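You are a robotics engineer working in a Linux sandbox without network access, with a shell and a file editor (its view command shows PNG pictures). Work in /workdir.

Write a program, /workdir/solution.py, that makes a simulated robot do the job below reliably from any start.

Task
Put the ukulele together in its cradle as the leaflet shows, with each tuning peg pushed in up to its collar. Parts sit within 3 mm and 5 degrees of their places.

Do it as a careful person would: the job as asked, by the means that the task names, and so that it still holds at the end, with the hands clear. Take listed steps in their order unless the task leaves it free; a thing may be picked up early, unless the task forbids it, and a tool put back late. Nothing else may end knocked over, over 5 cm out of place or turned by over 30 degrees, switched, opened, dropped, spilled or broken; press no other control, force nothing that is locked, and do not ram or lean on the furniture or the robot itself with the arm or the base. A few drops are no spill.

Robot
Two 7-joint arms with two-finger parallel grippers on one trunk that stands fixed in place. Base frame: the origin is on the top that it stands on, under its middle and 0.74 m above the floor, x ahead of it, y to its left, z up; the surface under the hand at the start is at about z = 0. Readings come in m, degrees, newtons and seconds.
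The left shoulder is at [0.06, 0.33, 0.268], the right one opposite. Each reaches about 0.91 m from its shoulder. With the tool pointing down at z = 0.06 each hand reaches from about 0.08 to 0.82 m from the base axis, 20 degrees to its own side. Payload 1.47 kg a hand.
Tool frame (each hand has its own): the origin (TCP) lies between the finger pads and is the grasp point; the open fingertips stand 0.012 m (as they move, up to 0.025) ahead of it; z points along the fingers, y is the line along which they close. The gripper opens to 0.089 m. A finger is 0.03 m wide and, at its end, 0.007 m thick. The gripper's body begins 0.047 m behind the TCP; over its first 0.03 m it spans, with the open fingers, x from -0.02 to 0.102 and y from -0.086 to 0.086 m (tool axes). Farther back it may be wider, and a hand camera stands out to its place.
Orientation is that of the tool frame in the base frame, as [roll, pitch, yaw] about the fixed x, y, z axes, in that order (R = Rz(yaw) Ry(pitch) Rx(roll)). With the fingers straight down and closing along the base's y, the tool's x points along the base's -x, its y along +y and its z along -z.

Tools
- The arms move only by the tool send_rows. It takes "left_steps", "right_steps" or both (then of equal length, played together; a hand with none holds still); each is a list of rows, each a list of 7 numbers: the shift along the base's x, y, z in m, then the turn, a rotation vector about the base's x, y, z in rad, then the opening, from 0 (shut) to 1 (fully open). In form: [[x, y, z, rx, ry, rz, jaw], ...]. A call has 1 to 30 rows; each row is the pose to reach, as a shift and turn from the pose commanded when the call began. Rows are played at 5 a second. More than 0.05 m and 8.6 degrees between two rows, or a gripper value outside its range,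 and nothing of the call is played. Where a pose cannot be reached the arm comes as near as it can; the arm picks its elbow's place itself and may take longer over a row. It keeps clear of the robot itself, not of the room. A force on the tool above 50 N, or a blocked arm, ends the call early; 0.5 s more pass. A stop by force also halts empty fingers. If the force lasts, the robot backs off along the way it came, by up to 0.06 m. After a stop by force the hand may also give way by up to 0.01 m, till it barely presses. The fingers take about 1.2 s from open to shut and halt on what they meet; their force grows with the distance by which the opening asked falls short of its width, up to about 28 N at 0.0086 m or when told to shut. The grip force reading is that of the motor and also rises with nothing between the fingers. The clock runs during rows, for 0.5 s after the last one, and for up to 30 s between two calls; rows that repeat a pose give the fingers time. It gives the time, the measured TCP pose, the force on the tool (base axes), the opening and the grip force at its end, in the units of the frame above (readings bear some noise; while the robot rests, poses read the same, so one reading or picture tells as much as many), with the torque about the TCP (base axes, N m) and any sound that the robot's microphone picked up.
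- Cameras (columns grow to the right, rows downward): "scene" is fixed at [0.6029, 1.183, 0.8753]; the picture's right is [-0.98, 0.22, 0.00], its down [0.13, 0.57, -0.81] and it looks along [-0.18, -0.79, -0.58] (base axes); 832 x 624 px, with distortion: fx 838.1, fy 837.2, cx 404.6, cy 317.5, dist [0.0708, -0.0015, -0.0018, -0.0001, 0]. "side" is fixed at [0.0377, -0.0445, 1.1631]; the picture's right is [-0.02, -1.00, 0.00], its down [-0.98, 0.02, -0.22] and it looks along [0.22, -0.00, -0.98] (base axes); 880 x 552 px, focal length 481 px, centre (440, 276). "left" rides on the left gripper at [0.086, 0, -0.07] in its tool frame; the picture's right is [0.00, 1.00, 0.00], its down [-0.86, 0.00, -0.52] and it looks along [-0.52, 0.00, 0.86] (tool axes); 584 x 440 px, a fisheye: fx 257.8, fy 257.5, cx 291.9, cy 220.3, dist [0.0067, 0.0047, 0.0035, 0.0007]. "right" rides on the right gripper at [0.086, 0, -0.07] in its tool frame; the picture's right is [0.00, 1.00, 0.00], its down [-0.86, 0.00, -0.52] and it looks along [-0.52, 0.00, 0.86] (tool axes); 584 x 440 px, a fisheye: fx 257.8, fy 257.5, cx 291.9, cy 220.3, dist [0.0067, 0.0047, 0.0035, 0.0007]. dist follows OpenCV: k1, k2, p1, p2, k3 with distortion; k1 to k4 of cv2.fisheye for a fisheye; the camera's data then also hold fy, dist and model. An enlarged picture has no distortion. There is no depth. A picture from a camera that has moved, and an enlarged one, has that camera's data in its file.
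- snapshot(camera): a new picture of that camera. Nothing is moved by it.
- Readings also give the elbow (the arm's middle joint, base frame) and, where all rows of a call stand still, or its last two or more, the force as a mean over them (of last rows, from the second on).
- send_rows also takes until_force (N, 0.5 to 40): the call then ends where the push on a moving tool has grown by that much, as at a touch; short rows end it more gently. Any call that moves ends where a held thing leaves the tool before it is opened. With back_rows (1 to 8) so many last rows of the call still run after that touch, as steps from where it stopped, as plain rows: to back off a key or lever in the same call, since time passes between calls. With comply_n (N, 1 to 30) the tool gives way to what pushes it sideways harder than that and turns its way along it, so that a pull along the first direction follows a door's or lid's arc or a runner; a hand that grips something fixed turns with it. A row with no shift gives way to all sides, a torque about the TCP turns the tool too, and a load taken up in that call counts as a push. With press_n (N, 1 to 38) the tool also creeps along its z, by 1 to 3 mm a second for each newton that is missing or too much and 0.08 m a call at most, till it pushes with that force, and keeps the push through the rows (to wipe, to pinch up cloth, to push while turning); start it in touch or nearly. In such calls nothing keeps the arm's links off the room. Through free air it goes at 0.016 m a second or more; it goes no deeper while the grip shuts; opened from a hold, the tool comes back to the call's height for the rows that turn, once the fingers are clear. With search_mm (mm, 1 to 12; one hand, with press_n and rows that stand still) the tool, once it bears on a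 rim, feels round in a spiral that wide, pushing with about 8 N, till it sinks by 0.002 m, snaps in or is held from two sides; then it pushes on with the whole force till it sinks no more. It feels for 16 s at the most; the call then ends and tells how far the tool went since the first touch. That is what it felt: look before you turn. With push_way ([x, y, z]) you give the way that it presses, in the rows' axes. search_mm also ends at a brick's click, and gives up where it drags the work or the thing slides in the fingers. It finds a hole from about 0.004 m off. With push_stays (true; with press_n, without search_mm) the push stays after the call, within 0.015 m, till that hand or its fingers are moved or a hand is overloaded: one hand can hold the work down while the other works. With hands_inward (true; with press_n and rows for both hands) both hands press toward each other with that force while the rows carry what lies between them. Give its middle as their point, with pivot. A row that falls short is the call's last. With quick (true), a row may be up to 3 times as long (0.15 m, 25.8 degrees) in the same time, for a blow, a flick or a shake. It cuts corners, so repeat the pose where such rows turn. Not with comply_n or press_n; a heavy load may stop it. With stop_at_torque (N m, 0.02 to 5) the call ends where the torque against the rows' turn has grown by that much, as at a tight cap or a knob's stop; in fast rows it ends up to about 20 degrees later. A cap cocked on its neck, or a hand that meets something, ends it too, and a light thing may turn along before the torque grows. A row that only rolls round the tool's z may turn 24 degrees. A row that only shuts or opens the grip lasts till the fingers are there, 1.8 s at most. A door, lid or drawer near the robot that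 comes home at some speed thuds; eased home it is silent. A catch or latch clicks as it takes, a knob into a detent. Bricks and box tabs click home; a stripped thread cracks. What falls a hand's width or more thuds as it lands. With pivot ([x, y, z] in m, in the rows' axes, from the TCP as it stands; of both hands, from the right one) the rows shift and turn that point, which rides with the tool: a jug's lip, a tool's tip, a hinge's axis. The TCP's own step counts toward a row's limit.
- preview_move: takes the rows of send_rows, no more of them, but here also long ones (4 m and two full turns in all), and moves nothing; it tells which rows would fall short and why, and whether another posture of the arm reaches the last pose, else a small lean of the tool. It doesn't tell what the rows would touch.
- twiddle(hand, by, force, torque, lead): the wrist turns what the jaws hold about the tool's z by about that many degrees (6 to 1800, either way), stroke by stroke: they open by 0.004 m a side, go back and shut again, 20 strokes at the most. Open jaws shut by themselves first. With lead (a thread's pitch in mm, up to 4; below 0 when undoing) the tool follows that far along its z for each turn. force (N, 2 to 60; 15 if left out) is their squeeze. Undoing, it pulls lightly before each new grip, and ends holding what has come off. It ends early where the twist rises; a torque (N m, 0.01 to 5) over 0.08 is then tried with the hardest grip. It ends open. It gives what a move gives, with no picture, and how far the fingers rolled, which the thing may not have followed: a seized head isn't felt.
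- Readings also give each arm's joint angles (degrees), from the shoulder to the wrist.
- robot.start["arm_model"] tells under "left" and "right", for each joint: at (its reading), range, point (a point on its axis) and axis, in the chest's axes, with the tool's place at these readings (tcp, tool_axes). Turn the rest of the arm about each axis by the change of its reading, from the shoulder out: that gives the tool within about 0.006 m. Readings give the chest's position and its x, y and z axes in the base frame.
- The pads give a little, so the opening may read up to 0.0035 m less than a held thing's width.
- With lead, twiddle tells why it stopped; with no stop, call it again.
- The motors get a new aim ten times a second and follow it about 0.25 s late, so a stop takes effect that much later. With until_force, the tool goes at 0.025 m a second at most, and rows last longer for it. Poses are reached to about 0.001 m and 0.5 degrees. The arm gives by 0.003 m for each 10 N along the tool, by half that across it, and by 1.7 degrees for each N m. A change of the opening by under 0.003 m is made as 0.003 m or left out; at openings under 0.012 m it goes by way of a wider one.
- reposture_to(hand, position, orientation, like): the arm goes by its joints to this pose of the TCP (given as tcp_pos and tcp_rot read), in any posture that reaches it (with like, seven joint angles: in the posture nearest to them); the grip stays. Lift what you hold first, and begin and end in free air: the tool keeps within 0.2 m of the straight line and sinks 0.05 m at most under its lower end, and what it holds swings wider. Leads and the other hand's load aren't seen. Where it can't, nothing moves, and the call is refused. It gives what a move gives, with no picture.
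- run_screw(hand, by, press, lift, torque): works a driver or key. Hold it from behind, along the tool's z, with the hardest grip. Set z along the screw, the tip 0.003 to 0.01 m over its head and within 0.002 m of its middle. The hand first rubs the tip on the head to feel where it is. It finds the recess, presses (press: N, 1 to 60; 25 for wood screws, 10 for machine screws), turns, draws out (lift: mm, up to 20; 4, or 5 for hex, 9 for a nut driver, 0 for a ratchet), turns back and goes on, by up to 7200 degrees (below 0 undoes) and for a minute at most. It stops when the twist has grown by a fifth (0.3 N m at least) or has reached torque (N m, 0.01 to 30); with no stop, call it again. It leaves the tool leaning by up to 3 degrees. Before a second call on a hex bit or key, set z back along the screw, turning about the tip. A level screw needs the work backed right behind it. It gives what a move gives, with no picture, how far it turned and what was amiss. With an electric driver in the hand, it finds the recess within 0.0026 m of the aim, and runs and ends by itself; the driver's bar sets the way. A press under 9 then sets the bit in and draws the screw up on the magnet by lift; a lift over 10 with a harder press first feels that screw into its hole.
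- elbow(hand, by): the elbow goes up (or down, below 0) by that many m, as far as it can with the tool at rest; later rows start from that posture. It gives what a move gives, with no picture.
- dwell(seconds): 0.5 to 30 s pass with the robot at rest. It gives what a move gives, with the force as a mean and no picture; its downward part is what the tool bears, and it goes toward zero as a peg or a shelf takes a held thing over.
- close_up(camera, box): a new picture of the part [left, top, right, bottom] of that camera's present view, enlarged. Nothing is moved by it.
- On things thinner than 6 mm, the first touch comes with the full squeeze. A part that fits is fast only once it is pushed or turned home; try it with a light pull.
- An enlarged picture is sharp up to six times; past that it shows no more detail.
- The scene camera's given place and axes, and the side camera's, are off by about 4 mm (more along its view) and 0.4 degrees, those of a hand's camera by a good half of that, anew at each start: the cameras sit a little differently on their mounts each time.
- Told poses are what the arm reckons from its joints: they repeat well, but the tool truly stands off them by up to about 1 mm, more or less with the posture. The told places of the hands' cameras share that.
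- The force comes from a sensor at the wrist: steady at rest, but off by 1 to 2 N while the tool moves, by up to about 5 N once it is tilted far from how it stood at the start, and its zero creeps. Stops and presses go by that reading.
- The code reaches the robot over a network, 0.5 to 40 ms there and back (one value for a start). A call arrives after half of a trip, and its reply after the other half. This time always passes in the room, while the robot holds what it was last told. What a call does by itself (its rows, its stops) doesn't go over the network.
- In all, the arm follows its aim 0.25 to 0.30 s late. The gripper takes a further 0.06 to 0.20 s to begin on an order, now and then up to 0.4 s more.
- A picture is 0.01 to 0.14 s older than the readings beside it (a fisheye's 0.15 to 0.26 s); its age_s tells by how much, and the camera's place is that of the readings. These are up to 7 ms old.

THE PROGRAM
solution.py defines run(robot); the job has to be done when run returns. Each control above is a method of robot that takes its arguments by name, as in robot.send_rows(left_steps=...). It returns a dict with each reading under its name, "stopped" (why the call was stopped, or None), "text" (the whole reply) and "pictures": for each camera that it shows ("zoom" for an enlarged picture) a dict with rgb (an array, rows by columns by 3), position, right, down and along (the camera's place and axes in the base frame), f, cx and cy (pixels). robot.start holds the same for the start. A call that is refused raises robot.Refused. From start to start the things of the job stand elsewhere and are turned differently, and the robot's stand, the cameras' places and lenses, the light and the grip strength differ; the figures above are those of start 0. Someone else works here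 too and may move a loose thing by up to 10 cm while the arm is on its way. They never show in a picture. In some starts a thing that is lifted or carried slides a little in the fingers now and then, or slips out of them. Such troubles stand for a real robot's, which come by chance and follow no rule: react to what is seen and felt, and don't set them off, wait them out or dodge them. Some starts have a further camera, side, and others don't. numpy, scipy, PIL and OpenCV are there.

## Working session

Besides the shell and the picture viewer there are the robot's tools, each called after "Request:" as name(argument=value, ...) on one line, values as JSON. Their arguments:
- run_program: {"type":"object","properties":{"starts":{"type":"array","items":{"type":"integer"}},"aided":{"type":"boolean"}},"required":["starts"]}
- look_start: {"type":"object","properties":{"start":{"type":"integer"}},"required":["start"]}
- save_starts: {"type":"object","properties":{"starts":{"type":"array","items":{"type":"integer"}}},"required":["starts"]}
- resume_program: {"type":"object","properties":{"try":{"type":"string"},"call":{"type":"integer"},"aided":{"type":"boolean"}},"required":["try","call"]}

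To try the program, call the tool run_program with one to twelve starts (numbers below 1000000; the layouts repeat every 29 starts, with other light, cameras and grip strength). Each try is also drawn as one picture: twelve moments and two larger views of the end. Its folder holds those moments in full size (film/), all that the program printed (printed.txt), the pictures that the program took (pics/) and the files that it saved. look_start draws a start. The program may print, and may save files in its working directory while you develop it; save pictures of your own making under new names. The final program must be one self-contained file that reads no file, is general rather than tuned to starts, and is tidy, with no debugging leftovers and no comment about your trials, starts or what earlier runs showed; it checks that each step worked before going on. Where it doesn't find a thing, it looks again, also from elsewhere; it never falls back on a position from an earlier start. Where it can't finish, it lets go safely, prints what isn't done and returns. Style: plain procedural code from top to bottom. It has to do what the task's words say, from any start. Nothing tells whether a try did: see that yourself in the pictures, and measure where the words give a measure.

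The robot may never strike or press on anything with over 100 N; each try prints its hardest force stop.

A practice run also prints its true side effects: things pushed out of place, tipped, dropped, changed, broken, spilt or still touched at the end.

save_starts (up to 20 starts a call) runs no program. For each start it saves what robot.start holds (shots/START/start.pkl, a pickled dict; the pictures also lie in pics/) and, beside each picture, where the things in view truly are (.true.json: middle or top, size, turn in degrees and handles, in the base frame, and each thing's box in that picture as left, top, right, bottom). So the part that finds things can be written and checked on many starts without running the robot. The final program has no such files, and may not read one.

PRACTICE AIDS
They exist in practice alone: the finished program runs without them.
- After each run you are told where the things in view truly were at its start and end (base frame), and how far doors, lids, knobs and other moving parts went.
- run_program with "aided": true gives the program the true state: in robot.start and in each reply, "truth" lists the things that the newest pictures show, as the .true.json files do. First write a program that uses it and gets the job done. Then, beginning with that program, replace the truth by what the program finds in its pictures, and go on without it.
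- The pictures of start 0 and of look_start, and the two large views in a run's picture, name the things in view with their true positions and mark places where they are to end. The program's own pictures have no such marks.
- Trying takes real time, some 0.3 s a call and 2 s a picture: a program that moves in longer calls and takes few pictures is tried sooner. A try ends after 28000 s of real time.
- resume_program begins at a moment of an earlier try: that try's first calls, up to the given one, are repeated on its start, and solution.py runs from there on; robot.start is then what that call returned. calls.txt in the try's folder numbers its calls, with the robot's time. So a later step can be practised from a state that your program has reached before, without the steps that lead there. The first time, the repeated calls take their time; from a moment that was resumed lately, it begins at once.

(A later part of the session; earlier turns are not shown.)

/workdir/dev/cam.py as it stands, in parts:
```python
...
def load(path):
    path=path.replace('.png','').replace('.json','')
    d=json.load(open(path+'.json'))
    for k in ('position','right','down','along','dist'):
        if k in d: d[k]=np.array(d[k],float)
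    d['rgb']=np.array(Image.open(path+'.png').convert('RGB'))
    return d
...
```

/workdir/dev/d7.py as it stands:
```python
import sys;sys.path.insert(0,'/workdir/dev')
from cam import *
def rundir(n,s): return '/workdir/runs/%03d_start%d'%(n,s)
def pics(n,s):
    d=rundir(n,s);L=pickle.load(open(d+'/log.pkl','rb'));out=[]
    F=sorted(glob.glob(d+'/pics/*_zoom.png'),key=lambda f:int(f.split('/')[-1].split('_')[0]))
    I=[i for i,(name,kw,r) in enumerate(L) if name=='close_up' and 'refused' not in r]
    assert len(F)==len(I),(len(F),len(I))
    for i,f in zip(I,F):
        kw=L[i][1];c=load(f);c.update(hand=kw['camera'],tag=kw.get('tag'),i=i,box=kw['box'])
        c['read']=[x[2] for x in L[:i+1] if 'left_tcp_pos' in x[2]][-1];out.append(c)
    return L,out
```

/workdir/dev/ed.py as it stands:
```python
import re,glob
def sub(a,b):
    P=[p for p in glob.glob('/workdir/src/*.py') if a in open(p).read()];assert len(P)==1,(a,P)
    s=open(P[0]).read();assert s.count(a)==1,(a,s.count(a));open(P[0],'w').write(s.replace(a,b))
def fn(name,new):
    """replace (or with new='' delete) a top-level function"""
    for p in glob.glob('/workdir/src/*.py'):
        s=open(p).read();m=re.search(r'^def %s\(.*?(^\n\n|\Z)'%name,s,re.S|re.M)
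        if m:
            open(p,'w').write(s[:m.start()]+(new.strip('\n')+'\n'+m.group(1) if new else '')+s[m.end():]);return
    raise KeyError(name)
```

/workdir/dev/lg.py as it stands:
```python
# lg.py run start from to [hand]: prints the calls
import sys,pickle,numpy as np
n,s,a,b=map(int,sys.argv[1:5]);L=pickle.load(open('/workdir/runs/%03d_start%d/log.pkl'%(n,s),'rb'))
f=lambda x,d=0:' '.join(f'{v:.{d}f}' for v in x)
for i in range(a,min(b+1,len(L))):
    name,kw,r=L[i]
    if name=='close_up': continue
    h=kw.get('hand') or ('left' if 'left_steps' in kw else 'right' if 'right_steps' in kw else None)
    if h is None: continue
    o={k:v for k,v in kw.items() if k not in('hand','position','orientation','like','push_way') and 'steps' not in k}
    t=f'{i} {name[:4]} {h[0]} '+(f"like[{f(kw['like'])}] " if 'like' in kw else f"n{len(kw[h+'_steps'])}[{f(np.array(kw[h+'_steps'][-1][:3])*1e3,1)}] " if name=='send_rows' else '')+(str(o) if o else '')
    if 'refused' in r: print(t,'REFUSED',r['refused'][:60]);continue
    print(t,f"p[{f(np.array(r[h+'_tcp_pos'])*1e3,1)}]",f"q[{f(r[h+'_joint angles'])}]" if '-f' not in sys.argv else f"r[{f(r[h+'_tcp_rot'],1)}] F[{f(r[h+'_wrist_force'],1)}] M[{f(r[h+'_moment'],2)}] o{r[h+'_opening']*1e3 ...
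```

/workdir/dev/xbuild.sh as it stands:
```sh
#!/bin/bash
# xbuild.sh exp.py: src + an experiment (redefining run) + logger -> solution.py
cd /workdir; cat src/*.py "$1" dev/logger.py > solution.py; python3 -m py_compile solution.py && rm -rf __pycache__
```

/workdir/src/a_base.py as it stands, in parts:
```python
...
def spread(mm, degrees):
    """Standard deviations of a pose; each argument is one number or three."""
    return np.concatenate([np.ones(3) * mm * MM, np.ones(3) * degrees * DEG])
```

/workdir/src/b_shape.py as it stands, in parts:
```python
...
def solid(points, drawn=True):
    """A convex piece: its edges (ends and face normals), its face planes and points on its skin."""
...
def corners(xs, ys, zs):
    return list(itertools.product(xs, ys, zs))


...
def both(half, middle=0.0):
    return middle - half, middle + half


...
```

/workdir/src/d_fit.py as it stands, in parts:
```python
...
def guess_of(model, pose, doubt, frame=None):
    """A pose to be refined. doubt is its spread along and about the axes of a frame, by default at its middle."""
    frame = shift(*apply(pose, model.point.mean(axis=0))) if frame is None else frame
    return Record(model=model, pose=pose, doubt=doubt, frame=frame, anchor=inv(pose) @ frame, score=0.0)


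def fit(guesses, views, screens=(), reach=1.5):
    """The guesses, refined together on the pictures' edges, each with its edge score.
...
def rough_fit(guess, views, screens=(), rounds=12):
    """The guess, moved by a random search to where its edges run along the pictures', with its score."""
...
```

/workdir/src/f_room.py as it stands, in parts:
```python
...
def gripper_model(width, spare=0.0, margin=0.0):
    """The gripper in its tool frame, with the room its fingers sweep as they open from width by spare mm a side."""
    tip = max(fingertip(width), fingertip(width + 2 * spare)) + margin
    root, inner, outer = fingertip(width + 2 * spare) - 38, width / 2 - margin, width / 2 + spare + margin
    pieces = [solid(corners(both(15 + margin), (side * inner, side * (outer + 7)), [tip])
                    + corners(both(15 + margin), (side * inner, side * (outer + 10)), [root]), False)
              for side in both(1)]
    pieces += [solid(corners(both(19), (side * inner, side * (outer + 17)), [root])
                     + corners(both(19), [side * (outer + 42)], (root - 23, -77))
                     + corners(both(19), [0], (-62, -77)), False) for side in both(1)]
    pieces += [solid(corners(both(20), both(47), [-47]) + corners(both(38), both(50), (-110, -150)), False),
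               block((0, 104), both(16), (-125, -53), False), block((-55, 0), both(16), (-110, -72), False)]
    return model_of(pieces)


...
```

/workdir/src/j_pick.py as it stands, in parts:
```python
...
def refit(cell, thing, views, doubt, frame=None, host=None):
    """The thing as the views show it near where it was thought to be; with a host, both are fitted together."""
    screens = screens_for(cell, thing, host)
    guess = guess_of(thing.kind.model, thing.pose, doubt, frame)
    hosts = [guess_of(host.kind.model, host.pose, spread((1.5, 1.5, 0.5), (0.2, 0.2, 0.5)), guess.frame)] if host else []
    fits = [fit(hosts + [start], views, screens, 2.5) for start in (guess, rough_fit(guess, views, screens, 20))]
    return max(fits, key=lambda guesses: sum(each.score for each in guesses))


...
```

```bash
cd /workdir && ls runs/019*/ runs/019*/pics | head -30; cat runs/019*/dbg.txt | cut -c1-260; python3 dev/lg.py 019 46 0 40 | cut -c1-260
```

```text
runs/019_start46/:
calls.txt
dbg.txt
film
film.png
log.pkl
pics
printed.txt
show.pkl
solution.py

runs/019_start46/pics:
562_zoom.json
562_zoom.png
570_zoom.json
570_zoom.png
571_zoom.json
571_zoom.png
[2] backing 4.37 [69.5 0.0 16.55][164.0 0.0 -90.0] [57.0 43.0 -2.0 71.0 15.0 76.0 -40.0]
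[9] sight 2 [0.27 0.84] host [0.46 0.35 0.29 0.08 0.1 -0.32] part [-0.78 -0.38 -0.05 0.18 -0.39 -0.12]
[9] Traceback (most recent call last):
  File "solution.py", line 1797, in run
    _run(_Proxy(robot))
    ~~~~^^^^^^^^^^^^^^^
  File "solution.py", line 1716, in run
    sight_seat(cell, arms, thing)
    ~~~~~~~~~~^^^^^^^^^^^^^^^^^^^
  File "solution.py", line 1516, in sight_seat
    raise RuntimeError(f"the {thing.name} cannot be made out at its seat")
RuntimeError: the peg cannot be made out at its seat

[9] real 29.9 cpu 6.86
2 send l n3[0.0 0.0 0.0]  p[291.9 -68.6 127.6] q[39 17 -2 124 -121 -37 -111] 
3 repo l like[48 30 -2 97 -53 19 -75]  p[561.2 -176.1 186.4] q[48 30 -2 97 -54 20 -75] 
4 repo l like[57 43 -2 71 15 76 -40]  p[367.4 -207.1 128.6] q[56 42 -0 72 14 75 -40] 
6 send l n5[0.1 0.0 -64.0]  p[368.4 -207.2 64.0] q[55 47 0 75 14 68 -41] 
7 send l n10[-7.1 0.0 0.1] {'until_force': 5} p[360.7 -207.1 64.4] q[56 46 1 77 14 67 -40] 
```

```bash
cd /workdir/dev && python3 show.py 19 46:9,9r && cat t7.py && cat ../runs/019_start46/printed.txt | cut -c1-400 | tail -20
```

```text
from live import *
STARTS=(29,30,35,37,38,39,41,43,45,47,49,54)
NAMES={'spruce brace':'brace','ukulele neck':'neck','spruce soundboard':'soundboard','rosette ring':'rosette','ukulele bridge':'bridge','fretboard':'fretboard','white saddle':'saddle','black string guide':'string guide','tuning peg':'peg','ukulele body':'body','leaflet':'leaflet'}
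def Tof(c):
    T=np.eye(4);R=np.stack([c['right'],c['down'],c['along']],1);T[:3,:3]=Rotation.from_matrix(R).as_matrix();T[:3,3]=c['position'];return T
def mk(c,X=np.eye(4)):
    im=cv2.GaussianBlur(c['rgb'].astype(np.float32),(0,0),0.7)
    v=Record(told=Tof(c),pose=Tof(c)@X,f=c['f'],centre=np.array([c['cx']-.5,c['cy']-.5]),image=im,grain=4.0,screens=[],fields={},open=np.ones(im.shape[:2],np.float32),hand=c['hand'],arm=sys.intern(c['hand']),tag=c['tag'],i=c['i'])
    if c['tag'] in ('wide','calib'): v.table=table_tint(im)
    return v
def data(s):
    L,P=pics(7,s);tr=L[0][2]['truth'];T={}
    for t in tr: T.setdefault(NAMES[t['name']],[]).append(t)
    b=T['body'][0]['centre'];T['rack']=[dict(centre=[b[0]+.035,b[1]-.54,.011],tilt=0)]
    return [mk(c) for c in P],T
if __name__=='__main__':
  import time
  for s in STARTS[int(sys.argv[1])::2]:
    V,T=data(s);W=[v for v in V if v.tag=='wide'];out=[];t0=time.time()
    for n,k in KINDS.items():
        C=sorted([c for v in W for lie in k.lies for c in sightings(k,lie,v)],key=lambda c:-c[0])
        d=np.array([[norm(apply(p,k.middle)[:2]-t['centre'][:2]) for t in T[n]] for m,p in C]);M=np.array([m for m,p in C]);lim=.008+k.size*.08
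        good=min(M[d[:,j]<lim].max(initial=0) for j in range(d.shape[1]));bad=M[d.min(1)>lim]
        out.append(f"{n[:5]} {good:.2f}/{bad.max(initial=0):.2f}"+(f"#{(bad>good).sum()}" if (bad>good).any() else ''))
    print(s,int(time.time()-t0),' '.join(out),flush=True)
Traceback (most recent call last):
  File "solution.py", line 1797, in run
    _run(_Proxy(robot))
    ~~~~^^^^^^^^^^^^^^^
  File "solution.py", line 1716, in run
    sight_seat(cell, arms, thing)
    ~~~~~~~~~~^^^^^^^^^^^^^^^^^^^
  File "solution.py", line 1516, in sight_seat
    raise RuntimeError(f"the {thing.name} cannot be made out at its seat")
RuntimeError: the peg cannot be made out at its seat
```

View /workdir/tmp/a.png

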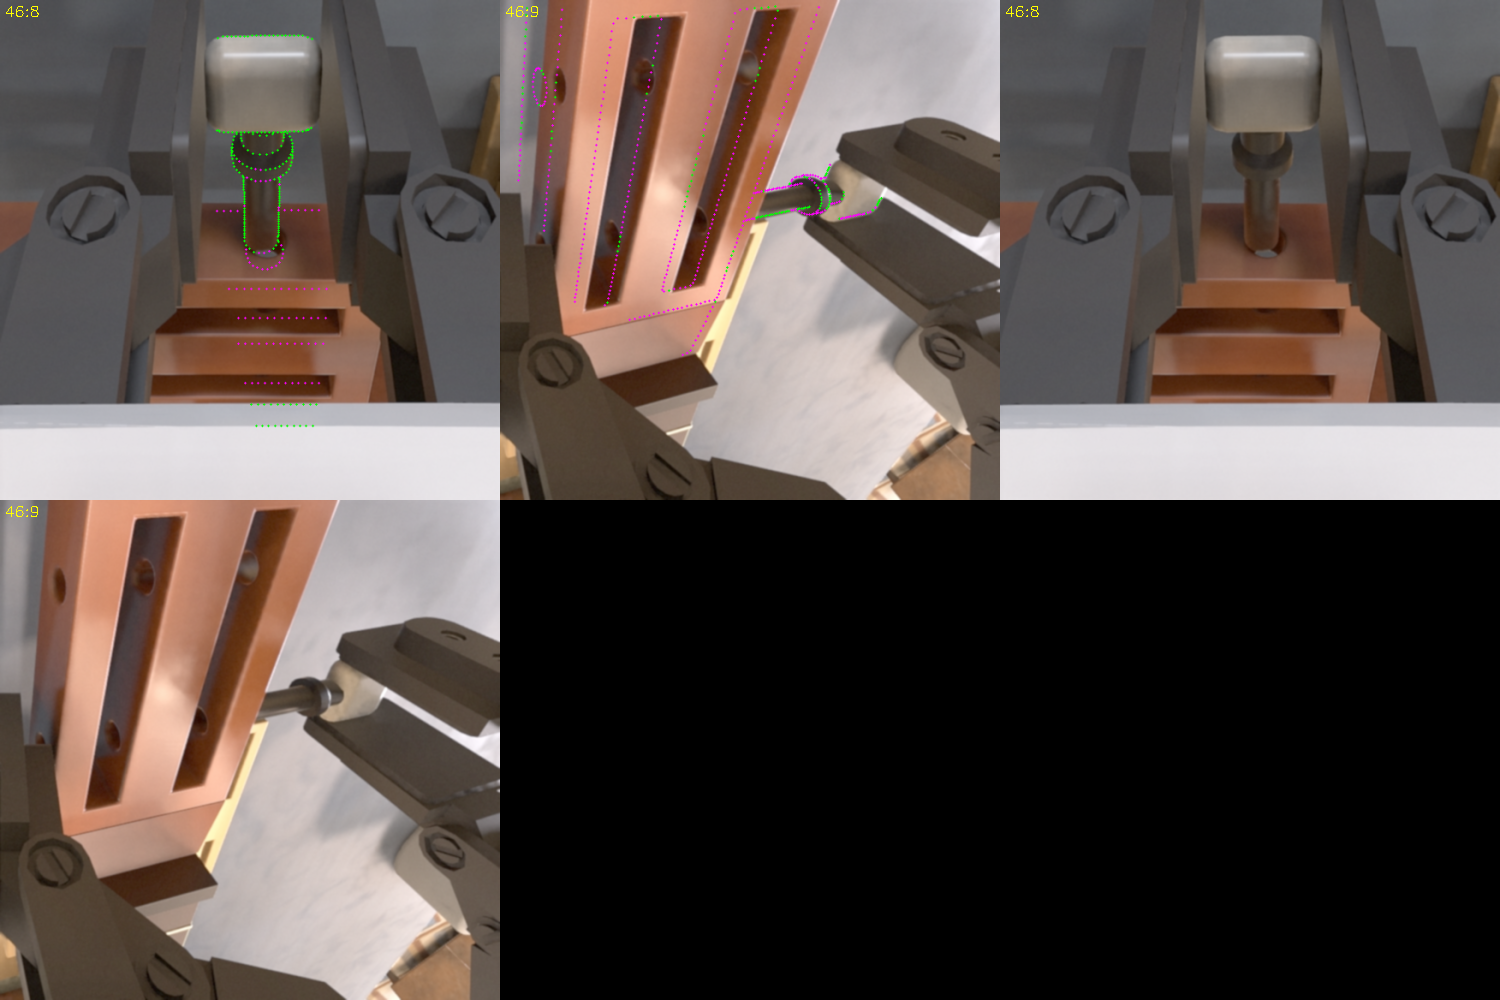

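```bash
cd /workdir/dev && python3 - <<'E'
from ed import *
sub('''    pieces = [solid(corners(both(15 + margin), (side * inner, side * (outer + 7)), [tip])
                    + corners(both(15 + margin), (side * inner, side * (outer + 10)), [root]), False)
              for side in both(1)]
''','''    pieces = [solid(corners(both(15 + margin), (side * inner, side * (outer + 7)), (root, tip))
                    + corners(both(9 + margin), [side * (outer + 13)], (root, tip - 8)), False) for side in both(1)]
''')
sub('''    hosts = [guess_of(host.kind.model, host.pose, spread((1.5, 1.5, 0.5), (0.2, 0.2, 0.5)), guess.frame)] if host else []
    fits = [fit(hosts + [start], views, screens, 2.5) for start in (guess, rough_fit(guess, views, screens, 20))]
''','''    guesses = [guess_of(host.kind.model, host.pose, spread((2.5, 2.5, 0.5), (0.2, 0.2, 0.5)), guess.frame)] if host else []
    guesses.append(guess)
    starts = guesses, [rough_fit(each, views, screens, 20) for each in guesses]
    fits = [fit(start, views, screens, 2.5) for start in starts]
''')
E
cd /workdir && dev/xbuild.sh tmp/x5.py
```

```text
(no output)
```

Request:
resume_program(try="017_start46", call=512, aided=true)

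```text
start 46: the program crashed; ended at 963 s after 61 calls; force stops 0; side effects: uk peg2 is still touched; uk neck is still touched; picture: runs/020_start46/film.png
truly, at the start (base frame, m): spruce brace middle [0.234, -0.249, 0.008], turned -150.0 degrees; ukulele neck middle [0.475, -0.147, 0.03], turned -90.0 degrees; spruce soundboard middle [0.338, 0.438, 0.021], turned -72.0 degrees; rosette ring middle [0.536, -0.488, 0.006], turned -89.0 degrees; ukulele bridge middle [0.092, -0.172, 0.005], turned -9.0 degrees; fretboard middle [0.48, 0.159, 0.017], turned -90.0 degrees; white saddle middle [0.364, -0.324, 0.008], turned -47.0 degrees; black string guide middle [0.135, 0.027, 0.008], turned 156.0 degrees; tuning peg middle [0.314, -0.382, 0.02], turned -90.0 degrees; tuning peg middle [0.394, -0.382, 0.02], turned -90.0 degrees; tuning peg middle [0.314, -0.438, 0.02], turned -90.0 degrees; tuning peg middle [0.392, -0.421, 0.011], turned -96.0 degrees; ukulele body middle [0.32, 0.13, 0.034], turned -90.0 degrees; leaflet middle [0.644, -0.065, 0.133], turned -86.0 degrees
truly, at the end (base frame, m): spruce brace middle [0.322, 0.15, 0.053], turned -90.0 degrees; ukulele neck middle [0.316, -0.127, 0.045], turned -92.0 degrees; spruce soundboard middle [0.322, 0.131, 0.064], turned -90.0 degrees; rosette ring middle [0.225, 0.111, 0.014], turned 15.0 degrees; ukulele bridge middle [0.322, 0.182, 0.069], turned -90.0 degrees; fretboard middle [0.318, -0.061, 0.067], turned -92.0 degrees; white saddle middle [0.323, 0.182, 0.076], turned -90.0 degrees; black string guide middle [0.315, -0.166, 0.065], turned 88.0 degrees; tuning peg middle [0.314, -0.382, 0.02], turned -90.0 degrees; tuning peg middle [0.394, -0.382, 0.02],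 turned -90.0 degrees; tuning peg middle [0.285, -0.206, 0.048], turned -92.0 degrees; tuning peg middle [0.392, -0.421, 0.011], turned -96.0 degrees; leaflet middle [0.644, -0.065, 0.133], turned -86.0 degrees; ukulele body middle [0.321, 0.131, 0.035], turned -90.0 degrees
Traceback (most recent call last):
  File "solution.py", line 1798, in run
    _run(_Proxy(robot))
    ~~~~^^^^^^^^^^^^^^^
  File "solution.py", line 1735, in run
    move(cell, L, shift(*way * 0.005) @ L.tool, 5)
    ~~~~^^^^^^^^^^^^^^^^^^^^^^^^^^^^^^^^^^^^^^^^^^
  File "solution.py", line 910, in move
    raise RuntimeError(f"the {arm.name} arm did not arrive: {stopped}")
RuntimeError: the left arm did not arrive: None
```

```bash
cd /workdir && cat runs/020*/dbg.txt | cut -c1-200 | head -70; python3 dev/lg.py 020 46 55 62 -f | cut -c1-260
```

```text
[2] backing 4.0 [72.79 0.0 16.55][164.0 0.0 -90.0] [56.0 43.0 -2.0 71.0 15.0 76.0 -40.0]
[9] sight 2 [0.76 0.85] host [1.51 0.46 0.33 0.06 0.09 -0.59] part [-0.85 -0.01 -0.26 0.14 -0.25 -0.11]
[10] squeeze 0.0 0 [0.2 -0.3 0.6] [-0.2 0.1 0.2] [-0.01 0.06 -0.06]
[11] squeeze 1.48 0.3 [-0.1 -0.6 0.3] [-0.1 0.0 0.2] [-0.01 0.06 0.04]
[12] squeeze 2.81 0.1 [0.1 -0.3 0.3] [0.0 -0.1 0.3] [0.09 0.06 0.04]
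[13] squeeze 4.07 1.31 [-1.1 0.2 0.1] [1.5 -0.2 0.2] [0.59 0.56 0.14]
[14] squeeze 4.51 3.4 [-3.2 -0.2 1.1] [2.8 -0.2 0.1] [1.29 0.36 0.44]
[15] squeeze 4.61 4.01 [-3.8 0.2 0.5] [3.5 -0.3 0.0] [1.69 0.36 0.44]
[16] squeeze 5.31 4.51 [-4.3 0.5 0.6] [4.8 -0.4 0.3] [2.19 0.56 0.64]
[17] squeeze 7.86 4.6 [-4.4 -0.1 0.5] [4.9 -0.3 0.3] [1.19 0.66 0.44]
[18] squeeze 8.81 6.31 [-6.1 0.7 0.9] [5.4 -0.5 0.6] [1.29 0.66 0.64]
[19] squeeze 8.71 7.49 [-7.3 -0.9 1.5] [6.4 0.9 0.9] [1.69 0.66 0.54]
[20] squeeze 8.82 8.9 [-8.7 -0.6 1.1] [8.2 -1.1 -0.1] [2.09 1.06 0.84]
[21] squeeze 9.91 9.2 [-9.0 -0.1 -0.4] [8.9 0.3 -0.1] [1.39 0.86 0.84]
[22] squeeze 11.13 8.99 [-8.8 -1.3 0.0] [9.0 0.4 0.7] [0.99 0.56 0.34]
[23] squeeze 12.06 9.29 [-9.1 -0.5 -0.5] [9.2 0.0 0.5] [0.79 0.36 0.34]
[24] squeeze 12.79 9.4 [-9.2 0.0 -0.5] [9.1 -0.2 0.3] [0.79 0.26 0.34]
[25] squeeze 13.42 9.5 [-9.3 -0.2 -0.6] [9.3 -0.3 0.4] [0.99 0.26 0.44]
[26] squeeze 14.19 9.39 [-9.2 -0.5 -0.4] [9.3 0.3 0.6] [0.79 0.06 0.04]
[27] eased [-9.2 -0.5 -0.4] [9.2 0.1 0.6]
[28] eased [-6.7 -2.6 -0.2] [6.5 1.4 2.0]
[29] eased [-5.3 -0.9 -1.8] [5.4 1.5 1.5]
[31] sight 2 [0.81 0.86] host [-0.82 -0.96 -0.24 -0.09 0.32 0.27] part [-0.11 -0.4 0.32 -0.06 -0.22 0.14]
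[31] seen [14.76] [-14.76 0.07 -0.19 0.22 -0.65 -0.64]
[37] sight 2 [0.75 0.84] host [-1.19 0.51 -0.0 0.12 0.11 -0.93] part [4.65 0.67 1.44 -0.27 -2.53 0.02]
[37] seen [14.67] [-14.66 -0.22 -1.29 0.31 -3.29 0.23]
[37] squeeze 0.0 0 [2.0 1.5 2.5] [-0.3 -0.3 0.1] [-0.2 -0.27 -0.13]
[38] squeeze 1.26 2.97 [-1.0 -0.3 1.5] [0.4 -0.3 0.1] [0.2 -0.17 -0.13]
[39] squeeze 1.92 4.77 [-2.8 -0.5 1.4] [2.2 -0.2 0.0] [0.9 0.13 -0.13]
[40] squeeze 1.82 5.99 [-4.0 0.8 0.4] [3.6 -0.9 -0.1] [2.1 -0.37 0.37]
[41] squeeze 2.22 7.89 [-5.9 1.1 0.9] [5.2 -0.8 0.3] [2.6 -0.17 0.37]
[42] squeeze 2.12 9.09 [-7.1 1.3 0.6] [7.4 -2.1 -0.5] [3.0 0.63 0.97]
[43] squeeze 2.63 12.3 [-10.3 1.7 0.7] [10.5 -1.6 -0.1] [3.4 0.73 0.77]
[44] squeeze 4.23 13.3 [-11.3 1.9 0.8] [11.3 -1.8 -0.8] [2.6 1.03 1.27]
[45] squeeze 6.12 13.28 [-11.3 0.7 0.5] [11.8 -1.4 0.3] [1.6 0.73 0.87]
[46] squeeze 8.33 12.38 [-10.4 0.5 0.6] [11.7 -0.8 0.7] [0.6 0.53 1.17]
[47] squeeze 9.91 13.18 [-11.2 0.5 0.4] [11.8 -1.1 0.5] [0.7 0.53 1.17]
[48] squeeze 10.82 13.58 [-11.6 0.6 0.5] [12.1 -0.8 1.4] [0.9 0.53 0.77]
[49] squeeze 12.12 14.18 [-12.2 0.5 0.4] [13.2 -1.2 0.4] [0.9 0.63 0.77]
[50] squeeze 12.62 16.2 [-14.2 1.8 0.5] [14.2 -0.9 1.6] [1.2 0.53 0.67]
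[51] squeeze 12.52 17.87 [-15.9 -0.8 0.8] [14.7 -0.9 1.7] [1.7 0.63 0.67]
[52] squeeze 12.82 19.19 [-17.2 1.2 0.8] [16.4 -1.4 1.0] [2.5 0.83 0.67]
[53] squeeze 13.13 21.39 [-19.4 1.1 1.2] [18.5 0.0 2.7] [3.1 0.93 1.07]
[54] squeeze 16.5 18.78 [-16.8 -0.5 3.6] [17.8 -0.3 3.0] [1.2 1.03 0.97]
[55] squeeze 18.51 20.47 [-18.5 -0.4 2.1] [18.3 1.0 2.8] [0.8 0.63 0.27]
[56] squeeze 19.52 21.76 [-19.8 -1.2 1.9] [18.4 0.8 2.9] [1.0 0.63 0.37]
[57] eased [-14.8 -1.3 1.5] [15.1 1.5 3.7]
[58] eased [-12.3 -1.9 0.5] [13.2 1.5 2.8]
[59] eased [-7.7 -3.2 0.3] [10.7 2.4 3.3]
[61] Traceback (most recent call last):
  File "solution.py", line 1798, in run
    _run(_Proxy(robot))
    ~~~~^^^^^^^^^^^^^^^
  File "solution.py", line 1735, in run
    move(cell, L, shift(*way * 0.005) @ L.tool, 5)
    ~~~~^^^^^^^^^^^^^^^^^^^^^^^^^^^^^^^^^^^^^^^^^^
  File "solution.py", line 910, in move
    raise RuntimeError(f"the {arm.name} arm did not arrive: {stopped}")
RuntimeError: the left arm did not arrive: None

[61] real 232.85 cpu 8.95
55 send l n3[-0.6 -0.4 -0.3]  p[361.0 -208.2 63.5] r[163.6 0.3 -90.3] F[18.3 1.0 2.8] M[-0.03 -0.21 -0.02] o0.0 
56 send l n3[-0.3 -0.2 -0.1]  p[361.2 -208.2 63.6] r[163.6 0.3 -90.3] F[18.4 0.8 2.9] M[0.02 -0.21 -0.02] o0.0 
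57 send l n3[2.6 -0.0 -0.0]  p[361.0 -208.4 63.1] r[163.4 0.3 -90.5] F[15.1 1.5 3.7] M[0.02 -0.17 -0.03] o0.0 
58 send l n3[2.0 -0.0 -0.0]  p[360.5 -208.6 62.7] r[163.2 0.3 -90.6] F[13.2 1.5 2.8] M[0.01 -0.15 -0.05] o0.0 
59 send l n3[1.7 -0.0 -0.0]  p[360.1 -208.8 62.2] r[163.0 0.4 -90.7] F[10.7 2.4 3.3] M[-0.01 -0.11 -0.05] o0.0 
60 send r n3[-4.5 0.4 0.5]  p[246.2 -205.1 68.9] r[178.9 1.5 178.5] F[-3.7 -3.2 -0.2] M[0.00 0.15 -0.14] o20.8 
61 send l n3[4.5 -0.5 -0.5]  p[358.7 -211.0 59.9] r[162.5 0.5 -91.0] F[4.0 2.0 2.0] M[-0.01 -0.06 -0.02] o0.0 
```

```bash
cd /workdir && cat > tmp/q1.py <<'E'
import pickle,numpy as np,sys
L=pickle.load(open('/workdir/runs/%s/log.pkl'%sys.argv[1],'rb'))
a,b=int(sys.argv[2]),int(sys.argv[3])
c={h:np.array([x for x in L[:a+1] if 'left_tcp_pos' in x[2]][-1][2][h+'_tcp_pos'])*1e3 for h in('left','right')}
f=lambda x,d=1:' '.join(f'{v:6.{d}f}' for v in x)
for i in range(a+1,min(b+1,len(L))):
    n,k,r=L[i]
    if n!='send_rows':continue
    t=f'{i:3d}'
    for h in c:
        if h+'_steps' in k: c[h]=c[h]+np.array(k[h+'_steps'][-1][:3])*1e3
        p=np.array(r[h+'_tcp_pos'])*1e3
        t+=f' |{h[0]} x{p[0]:6.1f} dev[{f(p-c[h])}] F[{f(r[h+"_wrist_force"])}]'
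    print(t)
print(L[b-5][2]['text'])
E
python3 tmp/q1.py 020_start46 10 61 | awk 'NR%2==1 || NR>40'
```

```text
 11 |l x 364.3 dev[   0.0    0.0    0.1] F[  -0.1    0.0    0.2] |r x 239.6 dev[   0.4    0.5    0.0] F[  -0.1   -0.6    0.3]
 13 |l x 364.9 dev[   0.6    0.5    0.2] F[   1.5   -0.2    0.2] |r x 242.1 dev[  -0.1   -0.0   -0.4] F[  -1.1    0.2    0.1]
 15 |l x 366.0 dev[   2.4    0.5    0.6] F[   3.5   -0.3    0.0] |r x 243.5 dev[  -1.7   -0.2   -1.0] F[  -3.8    0.2    0.5]
 17 |l x 365.5 dev[   3.9    1.0    0.9] F[   4.9   -0.3    0.3] |r x 247.1 dev[  -1.0   -0.2   -1.0] F[  -4.4   -0.1    0.5]
 19 |l x 366.0 dev[   5.4    1.3    1.2] F[   6.4    0.9    0.9] |r x 247.6 dev[  -3.2   -0.5   -2.0] F[  -7.3   -0.9    1.5]
 21 |l x 365.7 dev[   7.1    2.0    1.9] F[   8.9    0.3   -0.1] |r x 248.5 dev[  -4.2   -0.8   -2.5] F[  -9.0   -0.1   -0.4]
 23 |l x 365.1 dev[   7.5    1.9    1.7] F[   9.2    0.0    0.5] |r x 250.2 dev[  -4.3   -1.0   -2.7] F[  -9.1   -0.5   -0.5]
 25 |l x 365.3 dev[   8.1    2.0    2.0] F[   9.3   -0.3    0.4] |r x 252.1 dev[  -4.0   -1.4   -2.7] F[  -9.3   -0.2   -0.6]
 27 |l x 365.1 dev[   7.1    1.9    1.7] F[   9.2    0.1    0.6] |r x 252.2 dev[  -3.6   -1.5   -2.8] F[  -9.2   -0.5   -0.4]
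 29 |l x 364.3 dev[   4.4    1.5    1.7] F[   5.4    1.5    1.5] |r x 251.1 dev[  -2.8   -1.6   -2.4] F[  -5.3   -0.9   -1.8]
 33 |l x 360.1 dev[   0.2   -0.0    0.5] F[  -0.3   -0.2   -0.1] |r x 230.5 dev[   0.5    0.6   -0.4] F[   0.2   -0.3    0.7]
 35 |l x 360.0 dev[   0.1   -0.1    0.5] F[  -0.3   -0.3    0.1] |r x 230.6 dev[   0.8    0.7    0.5] F[   2.0    1.5    2.5]
 39 |l x 361.1 dev[   1.2    0.3    0.5] F[   2.2   -0.2    0.0] |r x 232.0 dev[  -0.8    0.8   -0.7] F[  -2.8   -0.5    1.4]
 41 |l x 362.8 dev[   4.3   -0.1    1.0] F[   5.2   -0.8    0.3] |r x 234.0 dev[  -1.8   -0.3   -0.7] F[  -5.9    1.1    0.9]
 43 |l x 363.6 dev[   8.3    0.9    1.8] F[  10.5   -1.6   -0.1] |r x 235.2 dev[  -3.6   -0.8   -2.7] F[ -10.3    1.7    0.7]
 45 |l x 361.8 dev[  10.0    1.4    2.7] F[  11.8   -1.4    0.3] |r x 236.9 dev[  -4.9   -0.9   -3.3] F[ -11.3    0.7    0.5]
 47 |l x 360.9 dev[  10.2    1.6    3.7] F[  11.8   -1.1    0.5] |r x 240.2 dev[  -4.6   -1.3   -3.1] F[ -11.2    0.5    0.4]
 49 |l x 361.1 dev[  10.8    1.9    4.0] F[  13.2   -1.2    0.4] |r x 242.2 dev[  -5.6   -1.6   -3.5] F[ -12.2    0.5    0.4]
 51 |l x 361.9 dev[  12.4    2.2    4.3] F[  14.7   -0.9    1.7] |r x 243.4 dev[  -7.4   -2.0   -3.7] F[ -15.9   -0.8    0.8]
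 53 |l x 363.3 dev[  16.0    2.9    5.0] F[  18.5    0.0    2.7] |r x 245.4 dev[  -8.4   -2.7   -4.6] F[ -19.4    1.1    1.2]
 55 |l x 361.0 dev[  16.2    3.2    4.9] F[  18.3    1.0    2.8] |r x 249.2 dev[  -7.7   -2.4   -4.1] F[ -18.5   -0.4    2.1]
 56 |l x 361.2 dev[  16.6    3.4    5.1] F[  18.4    0.8    2.9] |r x 249.7 dev[  -8.7   -2.3   -4.5] F[ -19.8   -1.2    1.9]
 57 |l x 361.0 dev[  13.8    3.3    4.6] F[  15.1    1.5    3.7] |r x 249.3 dev[  -6.4   -2.2   -4.2] F[ -14.8   -1.3    1.5]
 58 |l x 360.5 dev[  11.3    3.1    4.3] F[  13.2    1.5    2.8] |r x 248.8 dev[  -4.9   -2.0   -3.6] F[ -12.3   -1.9    0.5]
 59 |l x 360.1 dev[   9.2    2.9    3.8] F[  10.7    2.4    3.3] |r x 247.9 dev[  -4.1   -1.7   -3.1] F[  -7.7   -3.2    0.3]
 60 |l x 358.5 dev[   7.6    2.4    3.3] F[   8.8    2.4    2.8] |r x 246.2 dev[  -1.3   -1.7   -1.9] F[  -3.7   -3.2   -0.2]
 61 |l x 358.7 dev[   3.3    1.2    2.0] F[   4.0    2.0    2.0] |r x 246.4 dev[  -1.1   -1.7   -1.9] F[  -3.0   -3.4   -0.7]
clock: 956.9
left_tcp_pos: [0.3612, -0.2082, 0.0636]
left_tcp_rot: [163.6, 0.3, -90.3]
left_wrist_force: [18.4, 0.8, 2.9]
left_moment: [0.02, -0.21, -0.02]
left_opening: 0.0
left_grasp_force: 20.6
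left_joint angles: [55.3, 46.7, 1.2, 75.4, 13.4, 68.0, -40.2]
left_elbow: [0.201, 0.125, 0.431]
right_tcp_pos: [0.2497, -0.2062, 0.0658]
right_tcp_rot: [179.5, 0.4, 179.0]
right_wrist_force: [-19.8, -1.2, 1.9]
right_moment: [0.05, 0.4, 0.02]
right_opening: 0.0208
right_grasp_force: 28.0
right_joint angles: [36.1, -33.6, -4.5, 177.1, -4.0, 35.9, -143.4]
right_elbow: [-0.0329, -0.4032, 0.541]
left joints allow a turn about the tool's z of: [160.0, -230.0]
right joints allow a turn about the tool's z of: [190.0, -70.0]
chest position: [-0.0001, -0.0001, 0.2681]
chest axes: [[1.0, 0.0, 0.0], [0.0, 1.0, 0.0], [0.0, 0.0, 1.0]]
head pan, tilt: [7.4, 64.7]
```

```bash
cd /workdir; grep -n -A22 "plan fretboard" runs/017_start39/dbg.txt | grep -v SAYS | cut -c1-200 | tail -16; cat dev/live.py
```

```text
138-[429] sight 2 [0.34 0.8] host [1.12 0.32 -0.09 0.0 -0.04 0.04] part [0.08 0.22 -0.36 0.04 0.99 -0.03]
139-[429] seen [1.82 3.66] [-1.72 -0.53 2.66 -0.98 0.05 -0.16]
141-[430] fed [1.82 3.67] [0.1 0.5 0.6]
142-[431] pressed 5 [1.91 3.57] [-0.5 1.3 3.1]
143-[432] pressed 10 [1.9 3.37] [-2.3 3.4 9.7]
144-[433] pressed 15 [2.2 3.49] [-3.4 4.8 14.3]
145-[434] pressed 2 [2.04 3.88] [0.4 0.3 0.5]
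146-[439] sight 2 [0.58 0.81] host [-1.98 -0.92 -0.74 -0.46 0.16 0.38] part [-0.48 0.35 1.42 0.18 -1.39 0.35]
147-[439] RESULT fretboard [2.4 0.77] [-0.21 0.24 1.64 0.3 0.86 -0.89]
148-[441] plan peg right True 5.53 0.0 21 4.5 [-19.5 0.0 20.93][180.0 0.0 -0.0] [3.0 -5.0 -4.0 160.0 -6.0 26.0 4.0]
149-[451] locate peg 0.81 [394.05 -337.75 18.1][1.18 0.17 0.23] moved [1.93 3.33]
150-[451] plan peg right True 5.18 0.0 21 4.5 [-19.5 0.0 20.93][180.0 0.0 -0.0] [2.0 -5.0 -4.0 160.0 2.0 25.0 -4.0]
151-[456] grasped 21.1 21 [-0.1 0.5 -0.1]
152-[466] sight 2 [0.75 0.81] host [-1.09 0.32 -2.12 -0.91 -0.15 0.3] part [1.14 -1.01 -1.11 -0.32 0.22 -0.49]
153-[469] sight 2 [0.76 0.75] host [1.43 -0.02 -1.04 -0.25 0.12 -0.14] part [-0.25 0.04 -0.04 -0.31 -0.2 -0.01]
154-[471] peck [22.37] of 26.5 [-22.37 -0.48 -0.45 0.22 0.03 0.29]
# loads the current src into this namespace, with dev helpers
import os;os.environ["OMP_NUM_THREADS"]=os.environ["OPENBLAS_NUM_THREADS"]="1"
import sys,os;sys.path.insert(0,'/workdir/dev')
from d7 import *
for _f in sorted(glob.glob('/workdir/src/*.py')): exec(compile(open(_f).read(),_f,'exec'))
def pstr(T): return str((T[:3,3]/MM).round(2).tolist())+str(Rotation.from_matrix(T[:3,:3]).as_euler('xyz',degrees=True).round(2).tolist())
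def dbg(*a): pass
def draw(view,items,gamma=0.65,screens=(),crop=None,S=1):
    im=(255*(np.clip(view.image,0,255)/255.)**gamma).astype(np.uint8);im=cv2.resize(im,None,fx=S,fy=S,interpolation=cv2.INTER_CUBIC)
    allp=[]
    for model,pose in items:
        idx=visible_edges(model,pose,view,[s for s in screens if s[0] is not model])
        if not len(idx): continue
        P,_,off,cl,px=find_edges(model,pose,view,idx,0.5*MM)
        ok=cl*np.exp(-(off/np.maximum(0.4*MM,1.1*px))**2)>0.5
        for (u,v),o in zip((pixels(view,P)+.5)*S-.5,ok):
            cv2.circle(im,(int(round(u)),int(round(v))),1,(0,255,0) if o else (255,0,255),-1);allp.append((u,v))
    if crop and allp:
        a=np.array(allp);c=(a.max(0)+a.min(0))/2;r=int((a.max(0)-a.min(0)).max()/2+crop)
        im=cv2.getRectSubPix(im,(2*r,2*r),(float(c[0]),float(c[1])))
    return im
cv2.setNumThreads(1)
```

```bash
cd /workdir && grep -n -A12 "plan fretboard" runs/017_start39/dbg.txt | grep -E "sight|peck" | cut -c1-200; cd dev; python3 - <<'E'
import pickle
print([ (e[0],e[1]) for e in pickle.load(open('/workdir/runs/017_start39/show.pkl','rb')) if 400<e[0]<440])
E
python3 show.py 17 39:$(python3 -c "
import pickle
print(','.join(str(e[0]) for e in pickle.load(open('/workdir/runs/017_start39/show.pkl','rb')) if 405<e[0]<430 and e[1]=='host'))")
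```

```text
134-[422] sight 2 [0.77 0.79] host [0.57 0.02 0.97 0.37 0.07 -0.23] part [0.11 0.71 -0.13 -0.16 0.0 -0.18]
135-[425] sight 2 [0.71 0.8] host [0.64 -0.2 0.3 0.02 0.01 -0.04] part [0.13 -0.21 -0.05 0.05 0.0 0.0]
137-[427] peck [2.23 2.19] of 5.8 [-0.33 -0.13 2.21 0.02 0.04 -0.15]
138-[429] sight 2 [0.34 0.8] host [1.12 0.32 -0.09 0.0 -0.04 0.04] part [0.08 0.22 -0.36 0.04 0.99 -0.03]
[(408, 'locate'), (422, 'host'), (422, 'part'), (425, 'host'), (425, 'part'), (429, 'host'), (429, 'part'), (439, 'host'), (439, 'part')]
```

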